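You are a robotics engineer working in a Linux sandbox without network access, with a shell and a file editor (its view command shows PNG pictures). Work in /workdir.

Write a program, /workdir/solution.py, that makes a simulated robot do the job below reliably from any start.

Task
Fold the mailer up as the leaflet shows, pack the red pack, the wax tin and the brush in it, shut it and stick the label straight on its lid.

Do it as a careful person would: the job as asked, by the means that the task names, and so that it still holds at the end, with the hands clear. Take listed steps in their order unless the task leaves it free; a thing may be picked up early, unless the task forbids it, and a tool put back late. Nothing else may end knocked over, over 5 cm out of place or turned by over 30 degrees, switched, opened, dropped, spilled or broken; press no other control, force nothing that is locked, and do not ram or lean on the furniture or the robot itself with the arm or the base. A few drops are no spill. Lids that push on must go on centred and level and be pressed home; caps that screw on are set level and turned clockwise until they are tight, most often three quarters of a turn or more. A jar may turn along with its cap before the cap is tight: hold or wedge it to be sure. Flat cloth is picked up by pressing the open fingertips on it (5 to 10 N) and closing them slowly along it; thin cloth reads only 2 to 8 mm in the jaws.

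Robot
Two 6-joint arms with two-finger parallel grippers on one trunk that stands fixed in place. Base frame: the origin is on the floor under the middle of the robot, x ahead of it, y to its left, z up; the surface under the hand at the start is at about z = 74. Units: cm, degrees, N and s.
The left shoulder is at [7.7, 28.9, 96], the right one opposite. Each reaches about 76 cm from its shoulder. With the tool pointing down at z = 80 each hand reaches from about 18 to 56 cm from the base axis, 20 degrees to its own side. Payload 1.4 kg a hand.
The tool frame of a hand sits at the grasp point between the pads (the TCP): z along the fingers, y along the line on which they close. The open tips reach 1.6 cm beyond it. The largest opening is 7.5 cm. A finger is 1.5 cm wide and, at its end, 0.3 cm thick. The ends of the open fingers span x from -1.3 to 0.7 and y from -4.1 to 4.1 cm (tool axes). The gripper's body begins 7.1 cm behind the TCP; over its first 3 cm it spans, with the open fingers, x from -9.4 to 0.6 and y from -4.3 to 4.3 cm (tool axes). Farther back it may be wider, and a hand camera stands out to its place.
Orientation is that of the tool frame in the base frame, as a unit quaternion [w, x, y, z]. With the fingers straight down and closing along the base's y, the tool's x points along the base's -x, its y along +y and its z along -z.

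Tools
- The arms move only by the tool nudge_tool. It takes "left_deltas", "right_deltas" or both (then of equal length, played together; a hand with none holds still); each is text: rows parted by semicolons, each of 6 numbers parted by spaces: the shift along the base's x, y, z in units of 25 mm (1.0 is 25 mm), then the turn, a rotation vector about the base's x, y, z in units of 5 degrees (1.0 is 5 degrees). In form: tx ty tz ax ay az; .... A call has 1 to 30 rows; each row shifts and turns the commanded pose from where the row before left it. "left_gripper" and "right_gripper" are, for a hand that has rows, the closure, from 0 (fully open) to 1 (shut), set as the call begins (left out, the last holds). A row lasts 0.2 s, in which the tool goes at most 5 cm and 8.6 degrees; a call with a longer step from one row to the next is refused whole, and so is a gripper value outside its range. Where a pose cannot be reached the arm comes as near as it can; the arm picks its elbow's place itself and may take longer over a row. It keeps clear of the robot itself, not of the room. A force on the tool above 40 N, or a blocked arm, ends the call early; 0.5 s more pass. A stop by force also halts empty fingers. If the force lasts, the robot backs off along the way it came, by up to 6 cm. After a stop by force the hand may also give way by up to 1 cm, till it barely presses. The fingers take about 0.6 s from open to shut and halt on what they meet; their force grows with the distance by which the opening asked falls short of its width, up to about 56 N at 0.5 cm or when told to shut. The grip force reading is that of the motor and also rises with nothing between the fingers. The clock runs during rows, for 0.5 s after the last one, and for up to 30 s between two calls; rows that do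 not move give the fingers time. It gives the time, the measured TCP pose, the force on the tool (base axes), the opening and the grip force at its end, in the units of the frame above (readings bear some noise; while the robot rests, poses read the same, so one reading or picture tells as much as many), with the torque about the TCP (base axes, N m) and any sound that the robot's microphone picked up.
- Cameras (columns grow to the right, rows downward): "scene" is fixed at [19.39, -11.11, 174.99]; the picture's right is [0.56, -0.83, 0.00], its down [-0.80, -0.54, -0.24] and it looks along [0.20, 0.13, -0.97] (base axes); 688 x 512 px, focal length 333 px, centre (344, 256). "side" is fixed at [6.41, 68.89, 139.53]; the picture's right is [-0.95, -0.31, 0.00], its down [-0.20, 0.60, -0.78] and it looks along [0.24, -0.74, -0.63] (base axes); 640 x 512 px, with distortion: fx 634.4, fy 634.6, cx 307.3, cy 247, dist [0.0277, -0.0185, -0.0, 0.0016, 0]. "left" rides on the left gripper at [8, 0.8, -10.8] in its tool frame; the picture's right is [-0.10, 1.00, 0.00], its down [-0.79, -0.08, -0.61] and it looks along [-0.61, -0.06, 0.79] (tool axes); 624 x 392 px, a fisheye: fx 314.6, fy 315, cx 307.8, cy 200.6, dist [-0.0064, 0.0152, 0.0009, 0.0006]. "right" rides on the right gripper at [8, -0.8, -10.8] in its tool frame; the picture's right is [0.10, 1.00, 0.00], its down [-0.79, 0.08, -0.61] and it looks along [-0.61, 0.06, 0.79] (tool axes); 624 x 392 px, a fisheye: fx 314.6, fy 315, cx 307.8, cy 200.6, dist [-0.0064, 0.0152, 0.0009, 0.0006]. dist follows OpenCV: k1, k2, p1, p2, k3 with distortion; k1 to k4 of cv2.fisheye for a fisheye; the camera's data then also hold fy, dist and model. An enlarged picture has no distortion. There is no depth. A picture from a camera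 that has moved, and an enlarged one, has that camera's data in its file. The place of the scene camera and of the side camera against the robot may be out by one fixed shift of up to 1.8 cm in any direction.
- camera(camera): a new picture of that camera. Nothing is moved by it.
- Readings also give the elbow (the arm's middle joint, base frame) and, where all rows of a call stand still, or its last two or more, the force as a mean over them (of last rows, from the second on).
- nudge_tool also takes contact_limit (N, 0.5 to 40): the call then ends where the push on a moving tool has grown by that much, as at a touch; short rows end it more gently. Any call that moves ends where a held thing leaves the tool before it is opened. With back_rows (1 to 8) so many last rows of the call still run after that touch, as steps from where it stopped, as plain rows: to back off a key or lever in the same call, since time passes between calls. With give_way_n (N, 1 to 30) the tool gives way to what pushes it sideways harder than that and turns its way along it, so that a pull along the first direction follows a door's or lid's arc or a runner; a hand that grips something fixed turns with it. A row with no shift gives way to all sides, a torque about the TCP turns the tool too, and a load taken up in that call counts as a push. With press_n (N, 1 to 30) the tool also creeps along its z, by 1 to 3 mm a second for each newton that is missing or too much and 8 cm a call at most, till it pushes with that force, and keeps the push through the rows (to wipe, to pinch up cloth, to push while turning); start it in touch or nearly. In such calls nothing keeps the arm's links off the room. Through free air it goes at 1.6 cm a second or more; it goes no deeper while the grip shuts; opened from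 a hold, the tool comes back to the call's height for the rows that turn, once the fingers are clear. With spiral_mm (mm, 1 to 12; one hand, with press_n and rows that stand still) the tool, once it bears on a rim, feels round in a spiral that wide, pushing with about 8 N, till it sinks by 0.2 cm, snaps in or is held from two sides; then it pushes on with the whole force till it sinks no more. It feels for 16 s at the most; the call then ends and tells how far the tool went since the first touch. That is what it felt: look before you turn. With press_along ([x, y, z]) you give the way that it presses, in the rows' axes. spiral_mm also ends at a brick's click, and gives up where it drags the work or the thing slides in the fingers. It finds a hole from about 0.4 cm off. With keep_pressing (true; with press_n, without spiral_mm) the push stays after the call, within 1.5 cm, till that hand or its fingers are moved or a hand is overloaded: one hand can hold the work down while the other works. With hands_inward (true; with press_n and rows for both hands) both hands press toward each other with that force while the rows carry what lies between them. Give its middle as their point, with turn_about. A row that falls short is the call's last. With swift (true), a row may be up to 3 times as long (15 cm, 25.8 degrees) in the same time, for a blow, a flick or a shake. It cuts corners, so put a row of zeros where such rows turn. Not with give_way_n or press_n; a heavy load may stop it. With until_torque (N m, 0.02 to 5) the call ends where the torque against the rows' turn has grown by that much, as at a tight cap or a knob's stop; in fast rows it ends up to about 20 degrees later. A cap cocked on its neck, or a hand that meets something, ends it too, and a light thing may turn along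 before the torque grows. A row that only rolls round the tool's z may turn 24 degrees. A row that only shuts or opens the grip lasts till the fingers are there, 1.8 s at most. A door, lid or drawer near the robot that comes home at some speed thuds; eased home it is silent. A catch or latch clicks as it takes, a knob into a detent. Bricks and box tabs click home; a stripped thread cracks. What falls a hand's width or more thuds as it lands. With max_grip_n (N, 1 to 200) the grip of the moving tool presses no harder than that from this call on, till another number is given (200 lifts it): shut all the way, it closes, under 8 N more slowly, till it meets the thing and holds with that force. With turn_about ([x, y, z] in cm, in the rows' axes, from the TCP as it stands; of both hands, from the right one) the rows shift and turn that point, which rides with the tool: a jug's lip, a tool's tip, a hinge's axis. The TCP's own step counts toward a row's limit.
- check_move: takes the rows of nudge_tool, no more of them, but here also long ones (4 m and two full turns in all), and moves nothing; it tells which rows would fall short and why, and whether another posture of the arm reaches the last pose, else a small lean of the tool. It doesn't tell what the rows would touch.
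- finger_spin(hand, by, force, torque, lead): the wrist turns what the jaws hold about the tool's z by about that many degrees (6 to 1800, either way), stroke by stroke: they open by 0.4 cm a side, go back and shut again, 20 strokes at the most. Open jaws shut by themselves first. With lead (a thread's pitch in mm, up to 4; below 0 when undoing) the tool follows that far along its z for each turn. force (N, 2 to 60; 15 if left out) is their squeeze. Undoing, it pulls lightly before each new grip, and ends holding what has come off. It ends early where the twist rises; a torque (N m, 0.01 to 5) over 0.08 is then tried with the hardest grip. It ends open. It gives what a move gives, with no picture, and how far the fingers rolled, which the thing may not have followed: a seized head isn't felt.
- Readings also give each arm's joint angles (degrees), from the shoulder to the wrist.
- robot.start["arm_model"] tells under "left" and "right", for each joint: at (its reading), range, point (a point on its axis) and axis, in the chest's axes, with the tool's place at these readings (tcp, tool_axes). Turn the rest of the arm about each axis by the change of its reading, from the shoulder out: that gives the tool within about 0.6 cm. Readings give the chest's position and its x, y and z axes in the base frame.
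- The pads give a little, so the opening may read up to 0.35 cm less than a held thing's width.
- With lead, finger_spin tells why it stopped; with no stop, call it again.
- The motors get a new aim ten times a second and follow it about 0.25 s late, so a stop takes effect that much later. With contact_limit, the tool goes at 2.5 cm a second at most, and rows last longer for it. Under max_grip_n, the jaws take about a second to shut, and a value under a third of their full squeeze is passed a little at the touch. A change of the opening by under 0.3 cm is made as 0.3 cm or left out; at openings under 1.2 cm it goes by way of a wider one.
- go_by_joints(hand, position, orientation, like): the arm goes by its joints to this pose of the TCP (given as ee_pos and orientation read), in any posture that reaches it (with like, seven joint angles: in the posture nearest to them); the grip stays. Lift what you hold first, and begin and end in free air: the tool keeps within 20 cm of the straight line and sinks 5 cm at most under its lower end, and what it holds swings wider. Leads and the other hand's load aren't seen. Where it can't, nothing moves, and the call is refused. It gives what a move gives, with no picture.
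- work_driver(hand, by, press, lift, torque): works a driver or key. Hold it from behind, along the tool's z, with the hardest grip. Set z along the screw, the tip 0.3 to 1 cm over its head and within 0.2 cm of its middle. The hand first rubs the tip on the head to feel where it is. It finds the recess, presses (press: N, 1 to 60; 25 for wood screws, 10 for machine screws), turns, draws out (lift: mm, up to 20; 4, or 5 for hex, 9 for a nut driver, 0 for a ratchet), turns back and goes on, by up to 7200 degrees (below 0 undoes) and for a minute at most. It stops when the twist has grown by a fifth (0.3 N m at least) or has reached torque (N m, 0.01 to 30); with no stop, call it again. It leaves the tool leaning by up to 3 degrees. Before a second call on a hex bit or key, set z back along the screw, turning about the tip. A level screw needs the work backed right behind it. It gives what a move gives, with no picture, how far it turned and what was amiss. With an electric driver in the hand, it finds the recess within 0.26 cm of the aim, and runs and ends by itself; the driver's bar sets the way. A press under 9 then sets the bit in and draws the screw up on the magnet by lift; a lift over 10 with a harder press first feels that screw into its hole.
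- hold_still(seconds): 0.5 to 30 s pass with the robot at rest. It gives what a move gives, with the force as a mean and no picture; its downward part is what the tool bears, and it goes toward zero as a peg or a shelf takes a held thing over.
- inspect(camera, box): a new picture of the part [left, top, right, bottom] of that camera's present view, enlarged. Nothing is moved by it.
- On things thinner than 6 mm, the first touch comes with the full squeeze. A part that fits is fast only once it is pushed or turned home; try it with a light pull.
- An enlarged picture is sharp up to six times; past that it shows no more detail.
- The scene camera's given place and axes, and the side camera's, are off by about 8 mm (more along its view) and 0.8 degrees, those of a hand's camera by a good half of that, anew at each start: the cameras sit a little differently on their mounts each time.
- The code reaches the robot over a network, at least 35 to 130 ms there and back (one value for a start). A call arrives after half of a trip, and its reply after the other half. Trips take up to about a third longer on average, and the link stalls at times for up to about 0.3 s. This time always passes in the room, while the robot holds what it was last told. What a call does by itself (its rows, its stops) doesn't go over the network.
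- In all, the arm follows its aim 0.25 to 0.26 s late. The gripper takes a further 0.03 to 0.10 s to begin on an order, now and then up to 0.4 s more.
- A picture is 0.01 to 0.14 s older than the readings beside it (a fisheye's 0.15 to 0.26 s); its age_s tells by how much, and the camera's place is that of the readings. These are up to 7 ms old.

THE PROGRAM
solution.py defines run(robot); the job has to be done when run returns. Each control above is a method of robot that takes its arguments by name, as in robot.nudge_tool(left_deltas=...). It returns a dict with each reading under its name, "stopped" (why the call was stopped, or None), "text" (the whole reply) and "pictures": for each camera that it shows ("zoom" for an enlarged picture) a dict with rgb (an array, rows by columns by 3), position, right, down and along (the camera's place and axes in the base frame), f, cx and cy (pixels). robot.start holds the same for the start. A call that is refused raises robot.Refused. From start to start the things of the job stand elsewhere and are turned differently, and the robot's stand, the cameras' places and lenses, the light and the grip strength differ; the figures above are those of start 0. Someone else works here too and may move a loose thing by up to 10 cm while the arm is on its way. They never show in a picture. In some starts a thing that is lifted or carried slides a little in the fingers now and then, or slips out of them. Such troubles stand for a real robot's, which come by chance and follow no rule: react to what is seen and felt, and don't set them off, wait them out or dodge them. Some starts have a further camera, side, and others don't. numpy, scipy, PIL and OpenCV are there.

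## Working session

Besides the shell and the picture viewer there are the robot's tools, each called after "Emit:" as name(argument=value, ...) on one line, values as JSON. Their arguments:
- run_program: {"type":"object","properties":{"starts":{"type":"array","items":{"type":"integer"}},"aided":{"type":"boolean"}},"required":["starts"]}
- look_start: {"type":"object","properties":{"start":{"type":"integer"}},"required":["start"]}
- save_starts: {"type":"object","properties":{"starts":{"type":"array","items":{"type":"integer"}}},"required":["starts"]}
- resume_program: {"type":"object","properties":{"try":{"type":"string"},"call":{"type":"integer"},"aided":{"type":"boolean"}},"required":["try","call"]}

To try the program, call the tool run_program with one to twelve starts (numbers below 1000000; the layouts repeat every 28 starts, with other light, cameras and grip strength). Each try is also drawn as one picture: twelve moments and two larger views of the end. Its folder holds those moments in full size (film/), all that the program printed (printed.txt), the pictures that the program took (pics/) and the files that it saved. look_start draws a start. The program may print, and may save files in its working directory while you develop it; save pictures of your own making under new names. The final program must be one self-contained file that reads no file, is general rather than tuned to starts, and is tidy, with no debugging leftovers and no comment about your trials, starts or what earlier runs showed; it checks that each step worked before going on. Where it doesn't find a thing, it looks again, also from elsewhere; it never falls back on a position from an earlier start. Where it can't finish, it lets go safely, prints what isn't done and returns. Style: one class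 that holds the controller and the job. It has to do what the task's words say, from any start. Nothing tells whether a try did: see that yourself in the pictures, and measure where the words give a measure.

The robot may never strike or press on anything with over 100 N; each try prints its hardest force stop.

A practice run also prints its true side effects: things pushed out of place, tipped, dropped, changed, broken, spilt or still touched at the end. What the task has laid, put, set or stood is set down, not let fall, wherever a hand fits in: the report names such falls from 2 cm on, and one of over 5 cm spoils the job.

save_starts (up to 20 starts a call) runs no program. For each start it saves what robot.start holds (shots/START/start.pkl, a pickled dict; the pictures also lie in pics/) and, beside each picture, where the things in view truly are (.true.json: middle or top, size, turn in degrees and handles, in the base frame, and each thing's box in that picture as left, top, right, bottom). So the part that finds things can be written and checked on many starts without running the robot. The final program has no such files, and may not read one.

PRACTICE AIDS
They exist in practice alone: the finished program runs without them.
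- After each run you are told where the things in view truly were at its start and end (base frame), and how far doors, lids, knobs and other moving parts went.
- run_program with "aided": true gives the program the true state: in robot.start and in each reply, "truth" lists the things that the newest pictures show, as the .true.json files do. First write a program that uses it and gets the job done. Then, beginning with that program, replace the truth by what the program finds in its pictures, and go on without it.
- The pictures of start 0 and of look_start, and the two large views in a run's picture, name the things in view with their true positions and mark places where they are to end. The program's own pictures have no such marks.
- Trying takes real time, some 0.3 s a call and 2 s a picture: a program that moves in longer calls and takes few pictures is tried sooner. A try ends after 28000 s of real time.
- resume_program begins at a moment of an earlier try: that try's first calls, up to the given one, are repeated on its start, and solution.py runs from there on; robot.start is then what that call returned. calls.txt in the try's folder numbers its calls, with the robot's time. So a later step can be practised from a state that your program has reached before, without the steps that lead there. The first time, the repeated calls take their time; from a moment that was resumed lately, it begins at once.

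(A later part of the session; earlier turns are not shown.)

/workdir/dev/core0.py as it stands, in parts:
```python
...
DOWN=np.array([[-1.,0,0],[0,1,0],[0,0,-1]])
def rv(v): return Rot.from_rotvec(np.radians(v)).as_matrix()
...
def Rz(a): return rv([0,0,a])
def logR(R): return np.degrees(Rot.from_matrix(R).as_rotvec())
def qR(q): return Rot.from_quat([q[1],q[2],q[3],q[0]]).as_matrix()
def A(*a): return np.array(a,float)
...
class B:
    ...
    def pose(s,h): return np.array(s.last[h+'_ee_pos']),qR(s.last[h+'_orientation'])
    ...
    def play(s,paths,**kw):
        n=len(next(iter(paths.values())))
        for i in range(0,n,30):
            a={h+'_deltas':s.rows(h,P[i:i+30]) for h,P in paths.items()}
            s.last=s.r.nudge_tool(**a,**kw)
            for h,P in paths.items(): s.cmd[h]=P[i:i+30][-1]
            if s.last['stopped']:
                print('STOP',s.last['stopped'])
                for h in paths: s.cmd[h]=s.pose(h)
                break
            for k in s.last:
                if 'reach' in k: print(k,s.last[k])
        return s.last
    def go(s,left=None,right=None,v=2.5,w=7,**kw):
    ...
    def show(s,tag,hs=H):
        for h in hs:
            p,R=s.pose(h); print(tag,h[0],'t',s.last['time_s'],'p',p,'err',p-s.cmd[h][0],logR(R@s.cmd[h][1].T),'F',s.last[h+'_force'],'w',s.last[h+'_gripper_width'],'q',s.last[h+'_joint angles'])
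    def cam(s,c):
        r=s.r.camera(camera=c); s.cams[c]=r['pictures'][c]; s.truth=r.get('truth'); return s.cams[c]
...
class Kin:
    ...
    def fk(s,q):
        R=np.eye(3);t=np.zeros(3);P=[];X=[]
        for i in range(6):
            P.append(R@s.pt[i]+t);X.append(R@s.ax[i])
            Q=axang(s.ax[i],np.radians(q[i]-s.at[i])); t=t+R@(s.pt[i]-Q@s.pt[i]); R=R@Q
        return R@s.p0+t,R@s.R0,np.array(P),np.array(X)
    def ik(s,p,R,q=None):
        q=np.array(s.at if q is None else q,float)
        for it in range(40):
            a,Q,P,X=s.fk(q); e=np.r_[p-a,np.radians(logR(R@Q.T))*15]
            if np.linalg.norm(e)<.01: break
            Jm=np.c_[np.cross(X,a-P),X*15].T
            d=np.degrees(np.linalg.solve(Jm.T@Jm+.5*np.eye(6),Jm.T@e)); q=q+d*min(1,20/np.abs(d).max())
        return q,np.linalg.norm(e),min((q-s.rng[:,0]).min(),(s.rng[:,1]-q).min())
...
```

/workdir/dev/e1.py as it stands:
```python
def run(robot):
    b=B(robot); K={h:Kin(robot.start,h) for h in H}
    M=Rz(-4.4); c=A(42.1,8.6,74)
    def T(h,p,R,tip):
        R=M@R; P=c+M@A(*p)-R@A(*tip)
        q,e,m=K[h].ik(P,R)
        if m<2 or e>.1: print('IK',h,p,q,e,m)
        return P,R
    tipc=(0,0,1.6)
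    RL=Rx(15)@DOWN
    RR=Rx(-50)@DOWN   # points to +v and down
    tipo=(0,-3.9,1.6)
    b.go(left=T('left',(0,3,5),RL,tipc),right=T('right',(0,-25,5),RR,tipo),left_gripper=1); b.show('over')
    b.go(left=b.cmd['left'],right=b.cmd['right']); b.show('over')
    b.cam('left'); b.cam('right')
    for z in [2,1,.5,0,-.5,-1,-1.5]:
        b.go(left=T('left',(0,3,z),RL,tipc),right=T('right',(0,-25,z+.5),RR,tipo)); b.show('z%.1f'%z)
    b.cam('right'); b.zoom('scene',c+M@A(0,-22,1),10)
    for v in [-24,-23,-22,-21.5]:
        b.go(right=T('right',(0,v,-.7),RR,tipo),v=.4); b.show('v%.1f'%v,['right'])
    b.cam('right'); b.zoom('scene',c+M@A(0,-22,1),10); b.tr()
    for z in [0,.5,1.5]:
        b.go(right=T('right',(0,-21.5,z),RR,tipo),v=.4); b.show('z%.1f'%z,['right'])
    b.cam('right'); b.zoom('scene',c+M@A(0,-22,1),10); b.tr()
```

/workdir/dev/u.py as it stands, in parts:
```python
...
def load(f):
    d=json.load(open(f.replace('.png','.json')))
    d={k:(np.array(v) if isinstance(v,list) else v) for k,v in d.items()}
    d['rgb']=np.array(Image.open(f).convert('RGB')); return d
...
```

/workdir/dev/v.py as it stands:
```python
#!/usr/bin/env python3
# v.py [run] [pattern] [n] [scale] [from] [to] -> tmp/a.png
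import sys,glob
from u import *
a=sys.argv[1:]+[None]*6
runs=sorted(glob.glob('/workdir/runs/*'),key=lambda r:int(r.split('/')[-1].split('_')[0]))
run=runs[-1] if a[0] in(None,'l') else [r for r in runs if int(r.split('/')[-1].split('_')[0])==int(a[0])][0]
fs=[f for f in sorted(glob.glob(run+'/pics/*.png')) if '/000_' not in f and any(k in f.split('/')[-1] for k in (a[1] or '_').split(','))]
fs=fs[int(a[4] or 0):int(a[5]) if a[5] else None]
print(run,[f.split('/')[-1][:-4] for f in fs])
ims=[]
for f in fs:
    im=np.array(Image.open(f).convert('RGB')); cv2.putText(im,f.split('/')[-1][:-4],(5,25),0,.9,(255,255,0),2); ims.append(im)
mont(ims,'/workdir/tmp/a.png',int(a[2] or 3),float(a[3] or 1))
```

View /workdir/tmp/a.png

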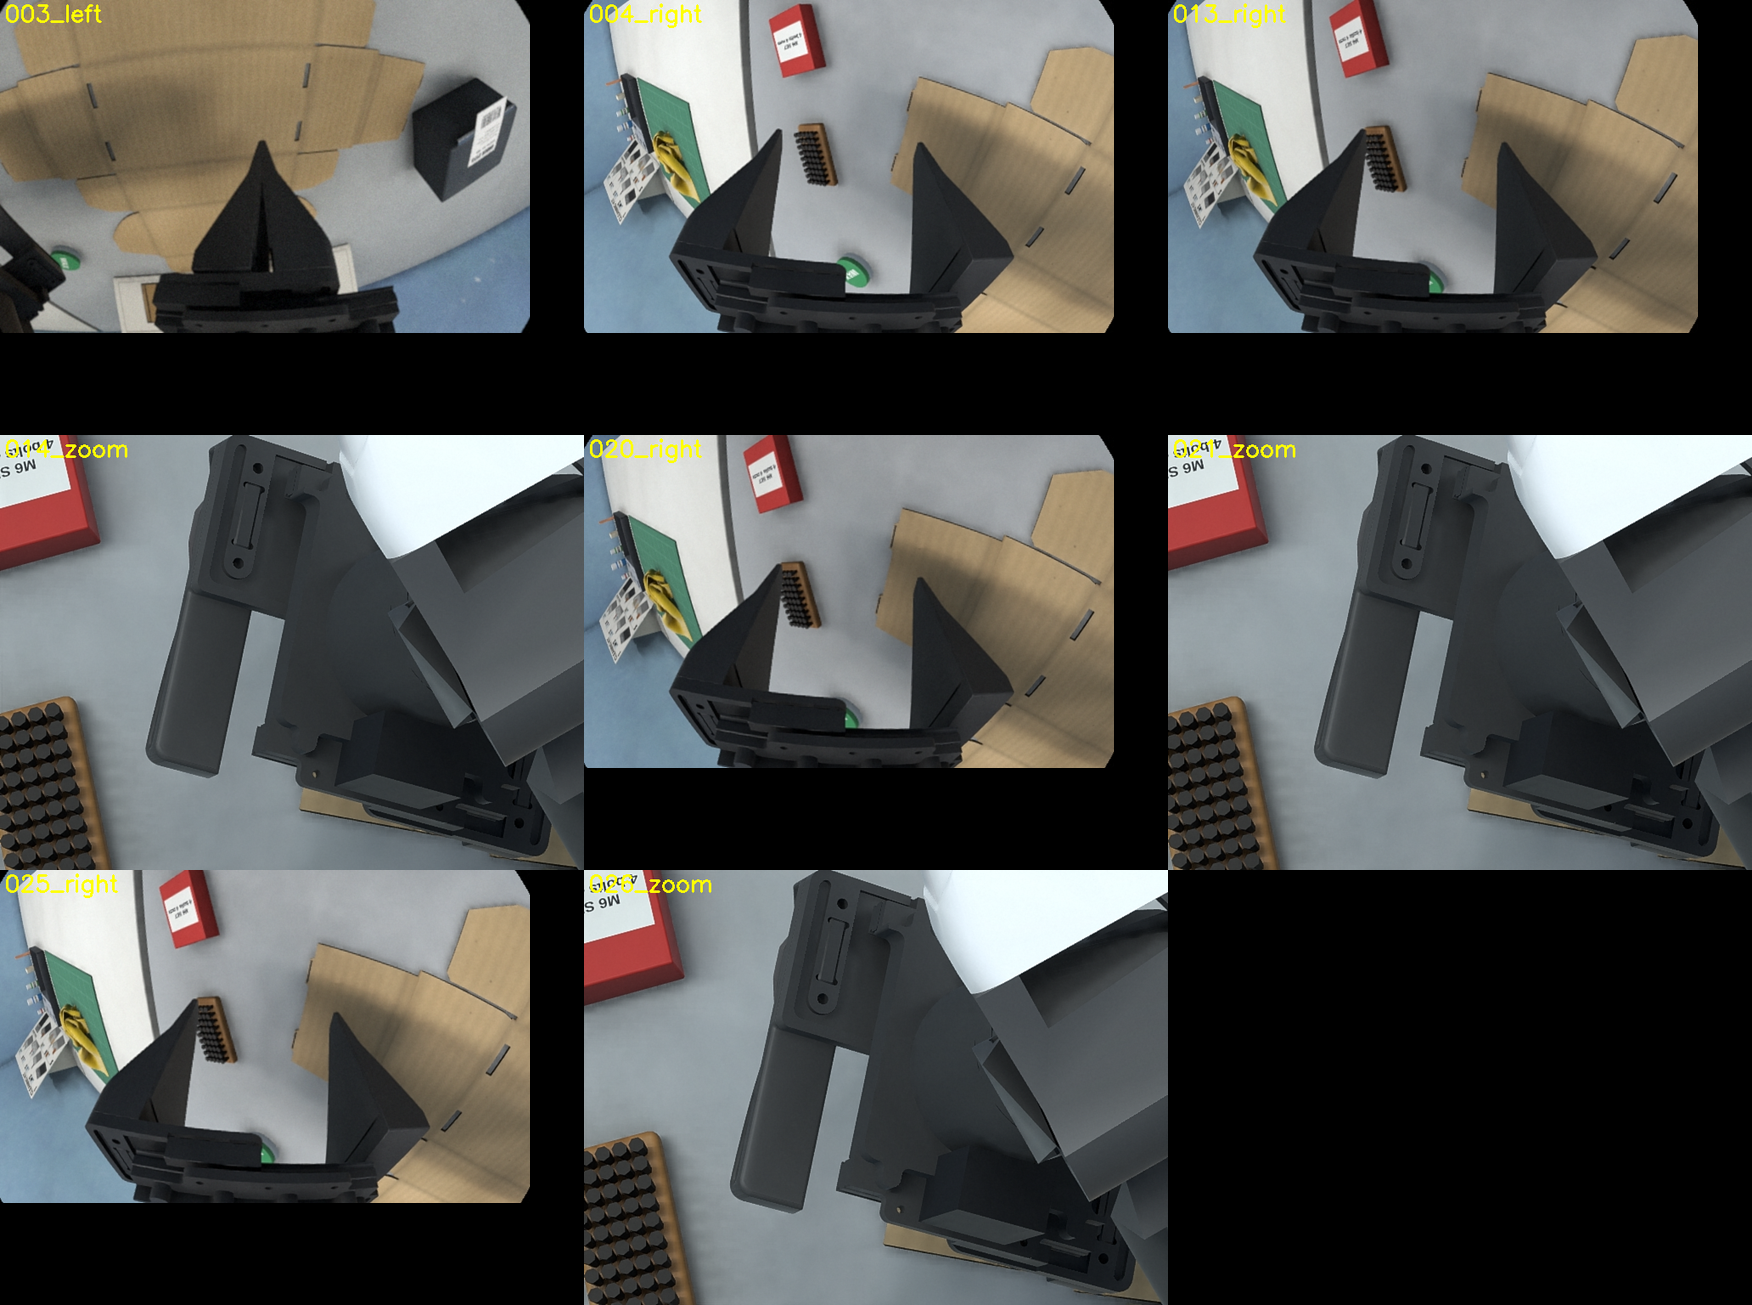

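```bash
cd /workdir/dev; cat > dry.py <<'E'
import sys,pickle,importlib.util,io,contextlib
import numpy as np
sp=importlib.util.spec_from_file_location('s','/workdir/solution.py');S=importlib.util.module_from_spec(sp);sp.loader.exec_module(S)
from core0 import *
class Mock:
    class Refused(Exception): pass
    def __init__(s,n):
        s.start=pickle.load(open(f'/workdir/shots/{n}/start.pkl','rb')); s.d=dict(s.start); s.n=0
        s.K={h:Kin(s.start,h) for h in H}; s.q={h:s.K[h].at for h in H}
    def nudge_tool(s,**k):
        s.n+=1; s.d=dict(s.d)
        for h in H:
            if h+'_deltas' not in k: continue
            p=np.array(s.d[h+'_ee_pos']);R=qR(s.d[h+'_orientation']); worst=(99,)
            for r in k[h+'_deltas'].split(';'):
                r=np.array(r.split(),float); p=p+r[:3]*2.5; R=rv(r[3:]*5)@R
                q,e,m=s.K[h].ik(p,R,s.q[h]); s.q[h]=q
                if m-e*20<worst[0]: worst=(m-e*20,q,p)
            if worst[0]<2: print('call',s.n,h,'LIMIT',worst,file=sys.stderr)
            s.d[h+'_ee_pos']=p; s.d[h+'_orientation']=np.roll(Rot.from_matrix(R).as_quat(),1); s.d[h+'_joint angles']=np.insert(q,2,0)
        return s.d
    def camera(s,camera): s.n+=1; return s.d
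    def hold_still(s,seconds): s.n+=1; return s.d
    def inspect(s,camera,box): s.n+=1; return dict(s.d,pictures={'zoom':s.start['pictures']['scene']})
m=Mock(sys.argv[1])
with contextlib.redirect_stdout(io.StringIO()): S.run(m)
print('calls',m.n)
E
sed -i 's/RL=Rx(15)/RL=Rx(-15)/; s/RR=Rx(-50)/RR=Rx(50)/' e1.py
python3 - <<'E'
s=open('core0.py').read()
s=s.replace("""                if 'reach' in k: print(k,s.last[k])""","""                if 'reach' in k: raise RuntimeError(k+s.last[k])""")
s=s.replace("""print(tag,h[0],'t',s.last['time_s'],'p',p,'err',p-s.cmd[h][0],logR(R@s.cmd[h][1].T),'F',s.last[h+'_force'],'w',s.last[h+'_gripper_width'],'q',s.last[h+'_joint angles'])""","""print(tag,h[0],p,'e',p-s.cmd[h][0],np.round(logR(R@s.cmd[h][1].T),1),'F',s.last[h+'_force'],s.last[h+'_gripper_width'])""")
open('core0.py','w').write(s)
E
cat core0.py e1.py > ../solution.py; python3 dry.py 3; cat > p.sh <<'E'
#!/bin/bash
cat $(ls -d /workdir/runs/* | sort -t/ -k4 -n | tail -1)/printed.txt | cut -c1-${1:-220}
E
chmod +x p.sh
```

```text
calls 24
```

Emit:
run_program(starts=[3], aided=true)

```text
start 3: the program ran to its end; ended at 17 s after 24 calls; force stops 0; side effects: so mailer is still touched; so mailer right inner is still touched; picture: runs/006_start3/film.png
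truly, at the start (base frame, cm): mailer middle [42.1, 8.6, 74.2], turned -94.0 degrees; red pack middle [34.1, -25.9, 74.8], turned -70.0 degrees; mailer inside top [42.5, 8.6, 74.3], turned -94.0 degrees; wax tin middle [60.7, -16.7, 74.8], turned -27.0 degrees; brush middle [45.8, -23.2, 74.9], turned 109.0 degrees; label middle [43.4, 37.8, 81.5], turned -65.0 degrees; mailer front wall middle [33.3, 9.3, 74.2], turned to 0.0 degrees (shut 90.0, open 0.0); mailer left front ear middle [34.3, 21.2, 74.2], turned to -0.0 degrees (shut 90.0, open 0.0); mailer right inner wall middle [40.6, -11.2, 74.2], turned to 0.0 degrees (shut 90.0, open 0.0); mailer right front ear middle [32.5, -2.7, 74.2], turned to -0.0 degrees (shut 90.0, open 0.0); mailer right wall top middle [40.8, -7.8, 74.2], turned to 0.0 degrees (shut 90.0, open 0.0); mailer right outer wall middle [41.1, -4.3, 74.2], turned to -0.0 degrees (shut 90.0, open 0.0); mailer left outer wall middle [43.1, 21.6, 74.2], turned to -0.0 degrees (shut 90.0, open 0.0); mailer left wall top middle [43.3, 25.1, 74.2], turned to 0.0 degrees (shut 90.0, open 0.0); mailer left inner wall middle [43.6, 28.5, 74.2], turned to 0.0 degrees (shut 90.0, open 0.0); mailer right back ear middle [49.8, -4.0, 74.1], turned to 0.0 degrees (shut 90.0, open 0.0)
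truly, at the end (base frame, cm): mailer middle [42.1, 8.9, 74.1], turned -95.0 degrees; red pack middle [34.1, -25.9, 74.8], turned -70.0 degrees; mailer inside top [42.5, 8.9, 74.3], turned -95.0 degrees; wax tin middle [60.7, -16.7, 74.8], turned -27.0 degrees; brush middle [45.8, -23.2, 74.9], turned 109.0 degrees; label middle [43.4, 37.8, 81.5], turned -65.0 degrees; mailer right inner wall middle [40.5, -11.0, 74.2], turned to -0.0 degrees (shut 90.0, open 0.0); mailer right wall top middle [40.8, -7.5, 74.2], turned to -0.0 degrees (shut 90.0, open 0.0); mailer back wall middle [50.9, 8.2, 74.1], turned to -0.0 degrees (shut 90.0, open 0.0); mailer right outer wall middle [41.1, -4.1, 74.2], turned to 0.0 degrees (shut 90.0, open 0.0); mailer front wall middle [33.4, 9.6, 74.2], turned to 0.0 degrees (shut 90.0, open 0.0); mailer left outer wall middle [43.2, 21.9, 74.2], turned to 0.0 degrees (shut 90.0, open 0.0); mailer left back ear middle [51.7, 20.2, 74.2], turned to 0.0 degrees (shut 90.0, open 0.0); mailer right back ear middle [49.8, -3.8, 74.2], turned to 0.0 degrees (shut 90.0, open 0.0); mailer left front ear middle [34.4, 21.6, 74.2], turned to 0.0 degrees (shut 90.0, open 0.0); mailer right front ear middle [32.5, -2.4, 74.2], turned to 0.0 degrees (shut 90.0, open 0.0)
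truly, parts that move: mailer front wall turns from 90 (shut) to 0 (open) degrees: 0 at the start, 0 to 0 on the way, 0 at the end; mailer left front ear turns from 90 (shut) to 0 (open) degrees: -0 at the start, -0 to -0 on the way, 0 at the end; mailer right inner wall turns from 90 (shut) to 0 (open) degrees: 0 at the start, 0 to 0 on the way, -0 at the end; mailer right front ear turns from 90 (shut) to 0 (open) degrees: -0 at the start, -0 to -0 on the way, 0 at the end; mailer right wall top turns from 90 (shut) to 0 (open) degrees: 0 at the start, 0 to 0 on the way, -0 at the end; mailer right outer wall turns from 90 (shut) to 0 (open) degrees: -0 at the start, -0 to -0 on the way, 0 at the end; mailer left outer wall turns from 90 (shut) to 0 (open) degrees: -0 at the start, -0 to -0 on the way, 0 at the end; mailer left wall top turns from 90 (shut) to 0 (open) degrees: 0 at the start, 0 to 0 on the way, -0 at the end
over l [41.43 12.32 80.87] e [-0.93  0.32  0.32] [1.5 1.2 0.5] F [-5.6, 0.7, 0.6] 0.0
over r [ 39.79 -15.32  83.04] e [-0.49 -0.27  0.02] [-3.   1.6 -0.5] F [-1.4, 0.0, 1.3] 7.49
over l [41.72 12.12 80.84] e [-0.64  0.12  0.29] [0.8 0.7 0.1] F [-5.2, 1.2, 0.8] 0.0
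over r [ 40.19 -15.04  83.32] e [-0.09  0.01  0.3 ] [-1.2  0.3 -0.3] F [-1.5, 1.1, 2.7] 7.49
z2.0 l [42.41 11.86 78.47] e [ 0.05 -0.14  0.92] [ 0.5 -0.1  0.2] F [-0.4, -0.8, 1.5] 0.0
z2.0 r [ 40.51 -15.    81.21] e [0.23 0.05 0.69] [-1.1  0.1 -0.3] F [0.4, 0.1, 1.0] 7.49
z1.0 l [42.72 11.76 77.58] e [ 0.36 -0.24  1.03] [ 0.3 -0.6  0.2] F [0.0, 0.1, 2.8] 0.0
z1.0 r [ 40.58 -15.09  80.13] e [ 0.3  -0.04  0.61] [-1.  -0.1 -0.4] F [0.2, 0.5, 2.5] 7.49
z0.5 l [42.79 11.7  77.03] e [ 0.43 -0.3   0.98] [ 0.3 -0.8  0.2] F [0.1, -0.4, 1.2] 0.0
z0.5 r [ 40.69 -15.08  79.7 ] e [ 0.41 -0.03  0.68] [-1.  -0.6 -0.3] F [0.1, 0.2, 2.4] 7.49
z0.0 l [42.78 11.72 76.54] e [ 0.42 -0.28  0.99] [ 0.3 -0.8  0.2] F [0.8, -0.9, 1.4] 0.0
z0.0 r [ 40.57 -15.08  79.07] e [ 0.29 -0.03  0.55] [-1.  -0.2 -0.2] F [0.0, -0.4, 1.2] 7.49
z-0.5 l [42.76 11.73 76.01] e [ 0.4  -0.27  0.96] [ 0.3 -0.7  0.2] F [-0.4, -0.7, 1.5] 0.0
z-0.5 r [ 40.64 -15.06  78.6 ] e [ 0.36 -0.01  0.58] [-1.  -0.3 -0.2] F [0.6, -1.3, 1.7] 7.49
z-1.0 l [42.86 11.68 75.83] e [ 0.5  -0.32  1.28] [ 0.1 -0.9  0.2] F [-0.8, -0.4, 3.1] 0.0
z-1.0 r [ 40.63 -15.08  78.08] e [ 0.35 -0.03  0.56] [-1.  -0.2 -0.2] F [-0.1, 0.0, 3.1] 7.49
z-1.5 l [42.86 11.69 75.81] e [ 0.5  -0.31  1.76] [-0.1 -0.9  0.4] F [0.0, 0.6, 5.5] 0.0
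z-1.5 r [ 40.68 -15.06  78.05] e [ 0.4  -0.01  1.03] [-0.5 -0.3 -0.3] F [-1.4, -0.4, 4.3] 7.49
v-24.0 r [ 40.8  -14.74  78.07] e [ 0.44 -0.69  0.75] [-0.4 -0.4 -0.5] F [0.0, -2.1, 4.1] 7.49
v-23.0 r [ 41.12 -13.72  78.11] e [ 0.69 -0.67  0.79] [-0.5 -1.1 -0.4] F [0.6, -3.8, 2.3] 7.49
v-22.0 r [ 41.13 -12.71  78.13] e [ 0.62 -0.65  0.81] [-0.3 -1.1 -0.2] F [1.2, -2.8, 2.6] 7.49
v-21.5 r [ 41.18 -12.52  78.12] e [ 0.63 -0.96  0.8 ] [-0.4 -0.6 -0.7] F [0.9, -4.5, 3.8] 7.49
 TRUE mailer[42.1, 8.8, 74.1] y-95.0 t0     
z0.0 r [ 41.21 -12.4   78.17] e [ 0.66 -0.84  0.15] [-0.4 -0.6 -0.7] F [1.7, -3.6, 1.4] 7.49
z0.5 r [ 41.16 -12.4   78.19] e [ 0.61 -0.84 -0.33] [-0.4 -0.5 -0.7] F [3.0, -4.2, 0.3] 7.49
z1.5 r [ 40.82 -12.27  78.44] e [ 0.27 -0.71 -1.08] [-1.1  0.1 -0.4] F [2.8, -2.4, -2.6] 7.49
 TRUE mailer[42.1, 8.9, 74.1] y-95.0 t0
```

```bash
cd /workdir/dev; ./p.sh | head -18; python3 v.py l _ 4 0.7
```

```text
over l [41.43 12.32 80.87] e [-0.93  0.32  0.32] [1.5 1.2 0.5] F [-5.6, 0.7, 0.6] 0.0
over r [ 39.79 -15.32  83.04] e [-0.49 -0.27  0.02] [-3.   1.6 -0.5] F [-1.4, 0.0, 1.3] 7.49
over l [41.72 12.12 80.84] e [-0.64  0.12  0.29] [0.8 0.7 0.1] F [-5.2, 1.2, 0.8] 0.0
over r [ 40.19 -15.04  83.32] e [-0.09  0.01  0.3 ] [-1.2  0.3 -0.3] F [-1.5, 1.1, 2.7] 7.49
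z2.0 l [42.41 11.86 78.47] e [ 0.05 -0.14  0.92] [ 0.5 -0.1  0.2] F [-0.4, -0.8, 1.5] 0.0
z2.0 r [ 40.51 -15.    81.21] e [0.23 0.05 0.69] [-1.1  0.1 -0.3] F [0.4, 0.1, 1.0] 7.49
z1.0 l [42.72 11.76 77.58] e [ 0.36 -0.24  1.03] [ 0.3 -0.6  0.2] F [0.0, 0.1, 2.8] 0.0
z1.0 r [ 40.58 -15.09  80.13] e [ 0.3  -0.04  0.61] [-1.  -0.1 -0.4] F [0.2, 0.5, 2.5] 7.49
z0.5 l [42.79 11.7  77.03] e [ 0.43 -0.3   0.98] [ 0.3 -0.8  0.2] F [0.1, -0.4, 1.2] 0.0
z0.5 r [ 40.69 -15.08  79.7 ] e [ 0.41 -0.03  0.68] [-1.  -0.6 -0.3] F [0.1, 0.2, 2.4] 7.49
z0.0 l [42.78 11.72 76.54] e [ 0.42 -0.28  0.99] [ 0.3 -0.8  0.2] F [0.8, -0.9, 1.4] 0.0
z0.0 r [ 40.57 -15.08  79.07] e [ 0.29 -0.03  0.55] [-1.  -0.2 -0.2] F [0.0, -0.4, 1.2] 7.49
z-0.5 l [42.76 11.73 76.01] e [ 0.4  -0.27  0.96] [ 0.3 -0.7  0.2] F [-0.4, -0.7, 1.5] 0.0
z-0.5 r [ 40.64 -15.06  78.6 ] e [ 0.36 -0.01  0.58] [-1.  -0.3 -0.2] F [0.6, -1.3, 1.7] 7.49
z-1.0 l [42.86 11.68 75.83] e [ 0.5  -0.32  1.28] [ 0.1 -0.9  0.2] F [-0.8, -0.4, 3.1] 0.0
z-1.0 r [ 40.63 -15.08  78.08] e [ 0.35 -0.03  0.56] [-1.  -0.2 -0.2] F [-0.1, 0.0, 3.1] 7.49
z-1.5 l [42.86 11.69 75.81] e [ 0.5  -0.31  1.76] [-0.1 -0.9  0.4] F [0.0, 0.6, 5.5] 0.0
z-1.5 r [ 40.68 -15.06  78.05] e [ 0.4  -0.01  1.03] [-0.5 -0.3 -0.3] F [-1.4, -0.4, 4.3] 7.49
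/workdir/runs/006_start3 ['003_left', '004_right', '013_right', '014_zoom', '020_right', '021_zoom', '026_right', '027_zoom']
```

View /workdir/tmp/a.png

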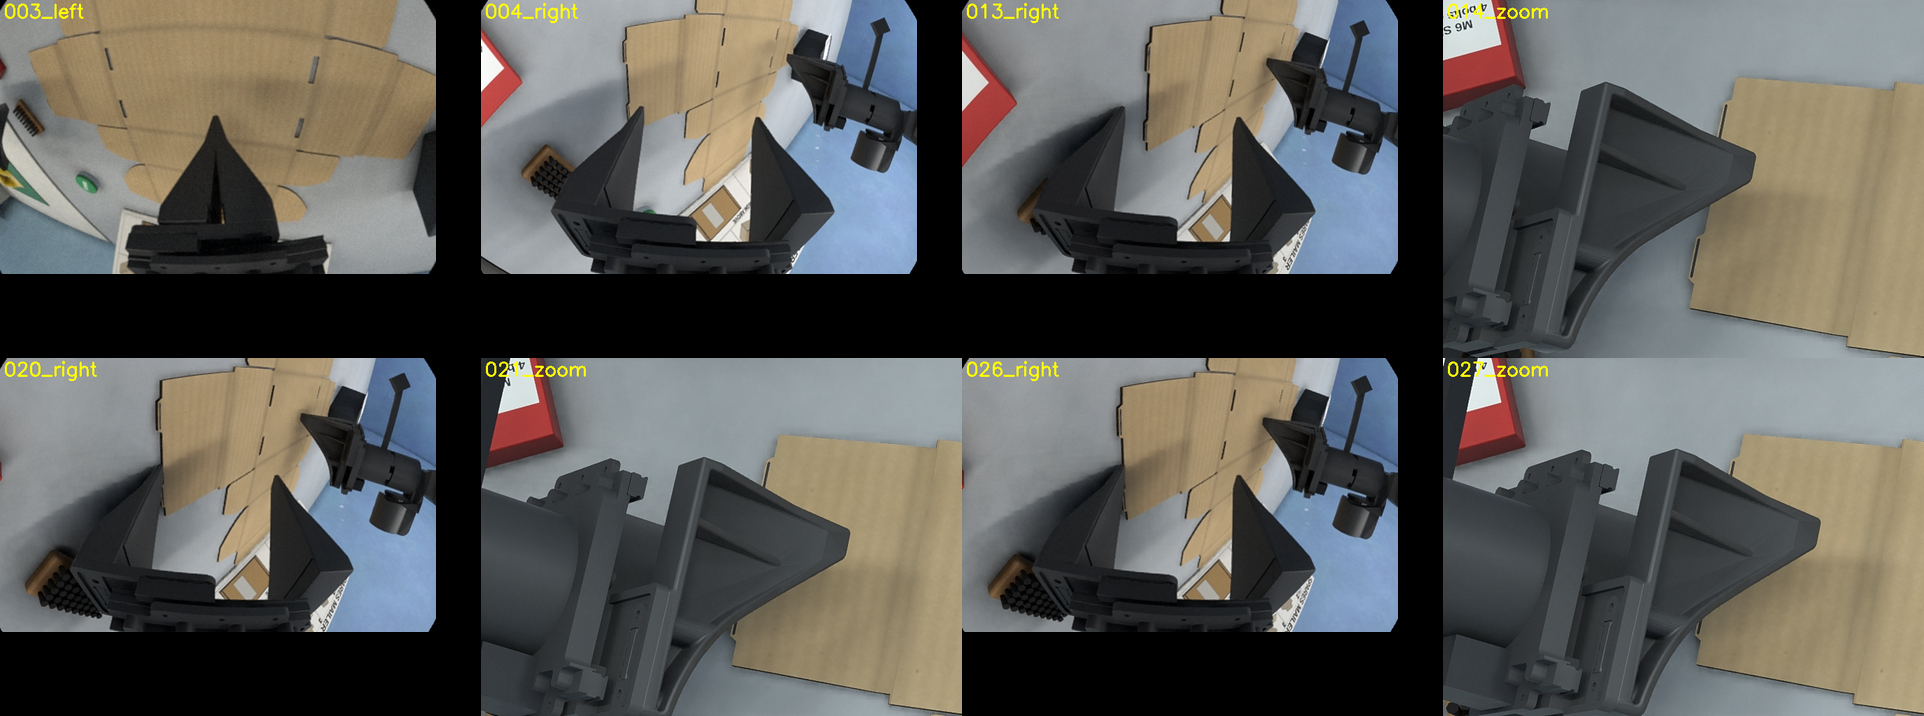

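```bash
cd /workdir/dev; cat > e2.py <<'E'
def run(robot):
    b=B(robot); K={h:Kin(robot.start,h) for h in H}
    m=[t for t in robot.start['truth'] if t['name']=='mailer'][0]
    M=Rz(m['yaw']+90); c=A(*m['centre'][:2],74)
    rng=np.random.default_rng(1); L=[]
    park={'left':([25,45,97],Rz(30)@DOWN),'right':([25,-45,97],Rz(-30)@DOWN)}
    b.go(**park)
    def rec(h,tag):
        L.append(dict(h=h,tag=tag,cmd=b.cmd[h],r={k:v for k,v in b.last.items() if k not in('pictures','text')}))
    for h,sg in zip(H,(1,-1)):
        b.go(**{h:([30,sg*20,95],DOWN)})
        n=0; q0=np.array(b.last[h+'_joint angles'])[Kin.J]
        while n<26:
            R=rv([rng.uniform(-15,50)*-sg,rng.uniform(-30,15),0])@Rz(rng.uniform(-100,50)*sg)@DOWN
            tgt=c+M@A(rng.uniform(-6,10),sg*rng.uniform(-6,14),0)
            P=tgt+A(0,0,rng.uniform(11,18))
            pts=P+np.array([[8,0,-11],[-10,5,-8],[-10,-5,-8],[0,6,-8],[0,-6,-8],[0,4,2],[0,-4,2],[-4,0,-24]])@R.T
            if pts[:,2].min()<83.5 or pts[:,0].min()<19 or ((pts-c)@M)[:,0].max()>26: continue
            p0,R0=b.cmd[h]; d=logR(R@R0.T); q=q0; ok=True
            for k in np.linspace(0,1,8):
                q,e,mm=K[h].ik(p0+(P-p0)*k,rv(d*k)@R0,q); ok&=e<.1 and mm>5
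            if not ok: continue
            q0=q; n+=1
            try: b.go(**{h:(P,R)})
            except RuntimeError as e: print(e); b.cmd[h]=b.pose(h); break
            rec(h,'moved')
            b.last=robot.hold_still(seconds=.5); rec(h,'h1')
            b.last=robot.hold_still(seconds=1); rec(h,'h2')
            L[-1]['pic']=b.cam(h)
        b.go(**{h:([30,sg*20,95],DOWN)})
        b.go(**{h:park[h]})
    pickle.dump((dict(robot.start),L),open('log.pkl','wb'))
E
cat core0.py e2.py > ../solution.py
```

```text
(no output)
```

Emit:
run_program(starts=[3,11,12], aided=true)

```text
start 3: the program ran to its end; ended at 287 s after 215 calls; force stops 0; side effects: none; picture: runs/007_start3/film.png
truly, at the start (base frame, cm): mailer middle [42.1, 8.6, 74.2], turned -94.0 degrees; red pack middle [34.1, -25.9, 74.8], turned -70.0 degrees; mailer inside top [42.5, 8.6, 74.3], turned -94.0 degrees; wax tin middle [60.7, -16.7, 74.8], turned -27.0 degrees; brush middle [45.8, -23.2, 74.9], turned 109.0 degrees; label middle [43.4, 37.8, 81.5], turned -65.0 degrees; mailer front wall middle [33.3, 9.3, 74.2], turned to 0.0 degrees (shut 90.0, open 0.0); mailer left front ear middle [34.3, 21.2, 74.2], turned to -0.0 degrees (shut 90.0, open 0.0); mailer right inner wall middle [40.6, -11.2, 74.2], turned to 0.0 degrees (shut 90.0, open 0.0); mailer right front ear middle [32.5, -2.7, 74.2], turned to -0.0 degrees (shut 90.0, open 0.0); mailer right wall top middle [40.8, -7.8, 74.2], turned to 0.0 degrees (shut 90.0, open 0.0); mailer right outer wall middle [41.1, -4.3, 74.2], turned to -0.0 degrees (shut 90.0, open 0.0); mailer left outer wall middle [43.1, 21.6, 74.2], turned to -0.0 degrees (shut 90.0, open 0.0); mailer left wall top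 middle [43.3, 25.1, 74.2], turned to 0.0 degrees (shut 90.0, open 0.0); mailer left inner wall middle [43.6, 28.5, 74.2], turned to 0.0 degrees (shut 90.0, open 0.0); mailer right back ear middle [49.8, -4.0, 74.1], turned to 0.0 degrees (shut 90.0, open 0.0)
truly, at the end (base frame, cm): mailer middle [42.1, 8.6, 74.2], turned -94.0 degrees; red pack middle [34.1, -25.9, 74.8], turned -70.0 degrees; mailer inside top [42.5, 8.6, 74.3], turned -94.0 degrees; wax tin middle [60.7, -16.7, 74.8], turned -27.0 degrees; brush middle [45.8, -23.2, 74.9], turned 109.0 degrees; label middle [43.4, 37.8, 81.5], turned -65.0 degrees; label feeder middle [47.1, 39.5, 77.7], turned -65.0 degrees; mailer left inner wall middle [43.6, 28.5, 74.2], turned to 0.0 degrees (shut 90.0, open 0.0); mailer left front ear middle [34.3, 21.2, 74.2], turned to -0.0 degrees (shut 90.0, open 0.0); mailer left wall top middle [43.3, 25.1, 74.2], turned to 0.0 degrees (shut 90.0, open 0.0); mailer left outer wall middle [43.1, 21.6, 74.2], turned to -0.0 degrees (shut 90.0, open 0.0); mailer right inner wall middle [40.6, -11.2, 74.2], turned to 0.0 degrees (shut 90.0, open 0.0); mailer front wall middle [33.3, 9.3, 74.2], turned to 0.0 degrees (shut 90.0, open 0.0); mailer left back ear middle [51.6, 19.9, 74.2], turned to 0.0 degrees (shut 90.0, open 0.0)
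truly, parts that move: mailer front wall turns from 90 (shut) to 0 (open) degrees: 0 at the start, 0 to 0 on the way, 0 at the end; mailer left front ear turns from 90 (shut) to 0 (open) degrees: -0 at the start, -0 to -0 on the way, -0 at the end; mailer right inner wall turns from 90 (shut) to 0 (open) degrees: 0 at the start, 0 to 0 on the way, 0 at the end; mailer right front ear turns from 90 (shut) to 0 (open) degrees: -0 at the start, -0 to -0 on the way, -0 at the end; mailer right wall top turns from 90 (shut) to 0 (open) degrees: 0 at the start, 0 to 0 on the way, 0 at the end; mailer right outer wall turns from 90 (shut) to 0 (open) degrees: -0 at the start, -0 to -0 on the way, -0 at the end; mailer left outer wall turns from 90 (shut) to 0 (open) degrees: -0 at the start, -0 to -0 on the way, -0 at the end; mailer left wall top turns from 90 (shut) to 0 (open) degrees: 0 at the start, 0 to 0 on the way, 0 at the end

start 11: the program ran to its end; ended at 300 s after 215 calls; force stops 0; side effects: none; picture: runs/007_start11/film.png
truly, at the start (base frame, cm): mailer middle [40.7, 4.3, 74.1], turned -89.0 degrees; red pack middle [36.5, -25.7, 74.8], turned -16.0 degrees; mailer inside top [41.1, 4.3, 74.3], turned -89.0 degrees; wax tin middle [55.3, -17.1, 74.8], turned 142.0 degrees; brush middle [45.2, -26.0, 74.9], turned 73.0 degrees; label middle [39.4, 39.2, 81.5], turned -87.0 degrees; mailer right inner wall middle [40.9, -15.6, 74.1], turned to 0.0 degrees (shut 90.0, open 0.0); mailer left front ear middle [31.9, 16.2, 74.1], turned to -0.0 degrees (shut 90.0, open 0.0); mailer front wall middle [31.9, 4.2, 74.1], turned to 0.0 degrees (shut 90.0, open 0.0); mailer right wall top middle [40.8, -12.2, 74.1], turned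 to 0.0 degrees (shut 90.0, open 0.0); mailer right outer wall middle [40.8, -8.7, 74.1], turned to -0.0 degrees (shut 90.0, open 0.0); mailer right front ear middle [32.1, -7.8, 74.1], turned to -0.0 degrees (shut 90.0, open 0.0); mailer left outer wall middle [40.5, 17.3, 74.1], turned to -0.0 degrees (shut 90.0, open 0.0); mailer left wall top middle [40.5, 20.8, 74.1], turned to 0.0 degrees (shut 90.0, open 0.0); mailer left inner wall middle [40.5, 24.2, 74.1], turned to 0.0 degrees (shut 90.0, open 0.0); mailer right back ear middle [49.5, -7.6, 74.1], turned to 0.0 degrees (shut 90.0, open 0.0)
truly, at the end (base frame, cm): mailer middle [40.7, 4.3, 74.1], turned -89.0 degrees; red pack middle [36.5, -25.7, 74.8], turned -16.0 degrees; mailer inside top [41.1, 4.3, 74.3], turned -89.0 degrees; wax tin middle [55.3, -17.1, 74.8], turned 142.0 degrees; brush middle [45.2, -26.0, 74.9], turned 73.0 degrees; label middle [39.4, 39.2, 81.5], turned -87.0 degrees; label feeder middle [43.4, 39.3, 77.7], turned -87.0 degrees; mailer left inner wall middle [40.5, 24.2, 74.1], turned to 0.0 degrees (shut 90.0, open 0.0); mailer left wall top middle [40.5, 20.8, 74.1], turned to 0.0 degrees (shut 90.0, open 0.0); mailer left front ear middle [31.9, 16.2, 74.1], turned to -0.0 degrees (shut 90.0, open 0.0); mailer left outer wall middle [40.5, 17.3, 74.1], turned to -0.0 degrees (shut 90.0, open 0.0); mailer right inner wall middle [40.9, -15.6, 74.1], turned to 0.0 degrees (shut 90.0, open 0.0); mailer right wall top middle [40.8, -12.2, 74.1], turned to 0.0 degrees (shut 90.0, open 0.0); mailer right front ear middle [32.1, -7.8, 74.1], turned to -0.0 degrees (shut 90.0, open 0.0); mailer left back ear middle [49.2, 16.4, 74.1], turned to 0.0 degrees (shut 90.0, open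 0.0)
truly, parts that move: mailer right inner wall turns from 90 (shut) to 0 (open) degrees: 0 at the start, 0 to 0 on the way, 0 at the end; mailer left front ear turns from 90 (shut) to 0 (open) degrees: -0 at the start, -0 to -0 on the way, -0 at the end; mailer front wall turns from 90 (shut) to 0 (open) degrees: 0 at the start, 0 to 0 on the way, 0 at the end; mailer right wall top turns from 90 (shut) to 0 (open) degrees: 0 at the start, 0 to 0 on the way, 0 at the end; mailer right outer wall turns from 90 (shut) to 0 (open) degrees: -0 at the start, -0 to -0 on the way, -0 at the end; mailer right front ear turns from 90 (shut) to 0 (open) degrees: -0 at the start, -0 to -0 on the way, -0 at the end; mailer left outer wall turns from 90 (shut) to 0 (open) degrees: -0 at the start, -0 to -0 on the way, -0 at the end; mailer left wall top turns from 90 (shut) to 0 (open) degrees: 0 at the start, 0 to 0 on the way, 0 at the end

start 12: the program ran to its end; ended at 279 s after 215 calls; force stops 0; side effects: none; picture: runs/007_start12/film.png
truly, at the start (base frame, cm): mailer middle [35.5, -0.6, 74.1], turned -96.0 degrees; red pack middle [53.3, -36.0, 74.8], turned 87.0 degrees; mailer inside top [35.8, -0.6, 74.3], turned -96.0 degrees; wax tin middle [35.0, -30.6, 74.8], turned 83.0 degrees; brush middle [65.3, -17.8, 74.9], turned 82.0 degrees; label middle [54.4, 34.5, 81.5], turned -73.0 degrees; mailer front wall middle [26.7, 0.4, 74.1], turned to -0.0 degrees (shut 90.0, open 0.0); mailer left front ear middle [28.2, 12.3, 74.1], turned to -0.0 degrees (shut 90.0, open 0.0); mailer right inner wall middle [33.2, -20.4, 74.1], turned to 0.0 degrees (shut 90.0, open 0.0); mailer right wall top middle [33.6, -17.0, 74.1],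 turned to 0.0 degrees (shut 90.0, open 0.0); mailer left outer wall middle [36.9, 12.4, 74.1], turned to -0.0 degrees (shut 90.0, open 0.0); mailer right outer wall middle [34.0, -13.5, 74.1], turned to -0.0 degrees (shut 90.0, open 0.0); mailer left wall top middle [37.3, 15.8, 74.1], turned to 0.0 degrees (shut 90.0, open 0.0); mailer right front ear middle [25.5, -11.5, 74.1], turned to -0.0 degrees (shut 90.0, open 0.0); mailer right back ear middle [42.7, -13.5, 74.1], turned to 0.0 degrees (shut 90.0, open 0.0); mailer left inner wall middle [37.7, 19.2, 74.1], turned to 0.0 degrees (shut 90.0, open 0.0)
truly, at the end (base frame, cm): mailer middle [35.5, -0.6, 74.1], turned -96.0 degrees; red pack middle [53.3, -36.0, 74.8], turned 87.0 degrees; mailer inside top [35.8, -0.6, 74.3], turned -96.0 degrees; wax tin middle [35.0, -30.6, 74.8], turned 83.0 degrees; brush middle [65.3, -17.8, 74.9], turned 82.0 degrees; label middle [54.4, 34.5, 81.5], turned -73.0 degrees; mailer right inner wall middle [33.2, -20.4, 74.1], turned to 0.0 degrees (shut 90.0, open 0.0); mailer left inner wall middle [37.7, 19.2, 74.1], turned to 0.0 degrees (shut 90.0, open 0.0); mailer right wall top middle [33.6, -17.0, 74.1], turned to 0.0 degrees (shut 90.0, open 0.0); mailer left wall top middle [37.3, 15.8, 74.1], turned to 0.0 degrees (shut 90.0, open 0.0); mailer left front ear middle [28.2, 12.3, 74.1], turned to -0.0 degrees (shut 90.0, open 0.0); label feeder middle [58.2, 35.7, 77.7], turned -73.0 degrees; mailer right outer wall middle [34.0, -13.5, 74.1], turned to -0.0 degrees (shut 90.0, open 0.0); mailer right front ear middle [25.5, -11.5, 74.1], turned to -0.0 degrees (shut 90.0, open 0.0); mailer left outer wall middle [36.9, 12.4, 74.1], turned to -0.0 degrees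 (shut 90.0, open 0.0); mailer right back ear middle [42.7, -13.5, 74.1], turned to 0.0 degrees (shut 90.0, open 0.0)
truly, parts that move: mailer front wall turns from 90 (shut) to 0 (open) degrees: -0 at the start, -0 to -0 on the way, -0 at the end; mailer left front ear turns from 90 (shut) to 0 (open) degrees: -0 at the start, -0 to -0 on the way, -0 at the end; mailer right inner wall turns from 90 (shut) to 0 (open) degrees: 0 at the start, 0 to 0 on the way, 0 at the end; mailer right wall top turns from 90 (shut) to 0 (open) degrees: 0 at the start, 0 to 0 on the way, 0 at the end; mailer left outer wall turns from 90 (shut) to 0 (open) degrees: -0 at the start, -0 to -0 on the way, -0 at the end; mailer right outer wall turns from 90 (shut) to 0 (open) degrees: -0 at the start, -0 to -0 on the way, -0 at the end; mailer left wall top turns from 90 (shut) to 0 (open) degrees: 0 at the start, 0 to 0 on the way, 0 at the end; mailer right front ear turns from 90 (shut) to 0 (open) degrees: -0 at the start, -0 to -0 on the way, -0 at the end
```

```bash
cd /workdir/dev; cat > a1.py <<'E'
from core0 import *
for s in [3,11,12]:
    st,L=pickle.load(open(f'../runs/007_start{s}/log.pkl','rb'))
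    for h in H:
        K=Kin(st,h); l=[x for x in L if x['h']==h]
        D=[];E=[];F=[];qp=None;Q=[]
        for i in range(0,len(l),3):
            q=np.array(l[i+2]['r'][h+'_joint angles'])[K.J]
            qc=K.ik(*l[i]['cmd'],q)[0]
            qs=[K.ik(np.array(x['r'][h+'_ee_pos']),qR(x['r'][h+'_orientation']),q)[0] for x in l[i:i+3]]
            F.append(K.fk(q)[0]-l[i+2]['r'][h+'_ee_pos'])
            if i:
                p0,R0=l[i-3]['cmd'];p1,R1=l[i]['cmd']
                qb=K.ik(p1+(p0-p1)*.1,rv(logR(R0@R1.T)*.1)@R1,qc)[0]
                D.append(qc-qb);E.append([qc-x for x in qs]);Q.append(qc)
        D=np.array(D);E=np.array(E)
        print(s,h,'fk err',np.abs(F).max(0))
        for t in range(3):
            out=[]
            for j in range(6):
                k=np.abs(D[:,j])>.5; X=np.c_[np.sign(D[k,j]),np.ones(k.sum())]; c=np.linalg.lstsq(X,E[k,t,j])[0]
                out.append('%5.2f%+5.2f(%.2f)'%(c[0],c[1],np.std(E[k,t,j]-X@c)))
            print('   ',t,*out)
E
python3 a1.py
```

```text
3 left fk err [0.04 0.06 0.06]
    0  0.34-0.29(0.14)  1.40+0.48(0.41)  1.30-0.87(0.48)  2.21+0.31(1.14)  1.67-0.26(0.55)  1.87-0.02(0.62)
    1  0.30-0.30(0.14)  1.24+0.40(0.32)  1.06-0.84(0.37)  0.88+0.01(0.35)  0.72-0.31(0.19)  0.59-0.17(0.25)
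    2  0.30-0.30(0.14)  1.24+0.41(0.32)  1.07-0.85(0.36)  0.88+0.02(0.37)  0.72-0.31(0.19)  0.59-0.17(0.25)
3 right fk err [0.05 0.05 0.06]
    0  0.25+0.01(0.11)  1.63+0.36(0.49)  1.60-1.11(0.82)  2.10-0.01(1.07)  1.35-0.16(0.57)  2.16+0.51(0.60)
    1  0.20+0.02(0.14)  1.52+0.35(0.48)  1.39-1.04(0.79)  0.89+0.07(0.46)  0.76-0.11(0.25)  0.66+0.31(0.22)
    2  0.20+0.02(0.14)  1.52+0.35(0.48)  1.39-1.04(0.79)  0.89+0.07(0.46)  0.76-0.11(0.25)  0.66+0.31(0.22)
11 left fk err [0.04 0.05 0.07]
    0  0.39-0.16(0.14)  1.36-0.11(0.48)  1.21+0.20(0.56)  2.17-0.01(0.88)  1.77-0.11(0.57)  1.76+0.08(0.52)
    1  0.34-0.16(0.14)  1.19-0.17(0.47)  0.93+0.36(0.55)  0.74-0.59(0.38)  0.91-0.17(0.17)  0.59-0.07(0.19)
    2  0.34-0.16(0.14)  1.19-0.17(0.47)  0.93+0.36(0.54)  0.74-0.59(0.37)  0.91-0.17(0.17)  0.59-0.07(0.19)
11 right fk err [0.04 0.05 0.05]
    0  0.37+0.04(0.10)  1.37-0.33(0.31)  1.01+0.45(0.43)  1.99-0.57(1.03)  1.54-0.31(0.55)  2.00+0.23(0.66)
    1  0.34+0.03(0.13)  1.24-0.36(0.33)  0.74+0.53(0.56)  0.66-0.53(0.33)  0.81-0.17(0.15)  0.53+0.23(0.24)
    2  0.34+0.03(0.12)  1.24-0.36(0.33)  0.74+0.52(0.56)  0.67-0.53(0.33)  0.81-0.17(0.15)  0.53+0.24(0.24)
12 left fk err [0.05 0.06 0.05]
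    0  0.38-0.04(0.09)  1.25+0.07(0.41)  1.19+0.24(0.51)  2.20-0.15(1.19)  1.69-0.00(0.46)  1.92+0.26(0.53)
    1  0.31-0.04(0.08)  1.13+0.04(0.40)  0.93+0.29(0.37)  0.82-0.56(0.26)  0.82-0.11(0.16)  0.71+0.12(0.19)
    2  0.31-0.04(0.08)  1.12+0.04(0.39)  0.91+0.30(0.37)  0.80-0.57(0.26)  0.82-0.12(0.17)  0.71+0.11(0.18)
12 right fk err [0.09 0.05 0.06]
    0  0.29-0.01(0.11)  1.35-0.15(0.19)  1.10+0.10(0.32)  2.15-0.67(0.87)  1.58-0.25(0.58)  2.05+0.29(0.68)
    1  0.18-0.01(0.12)  1.17-0.14(0.15)  0.86+0.19(0.29)  0.52-0.48(0.27)  0.64-0.11(0.16)  0.50+0.13(0.18)
    2  0.18-0.01(0.12)  1.18-0.14(0.15)  0.86+0.19(0.29)  0.52-0.47(0.27)  0.63-0.11(0.15)  0.51+0.12(0.17)
```

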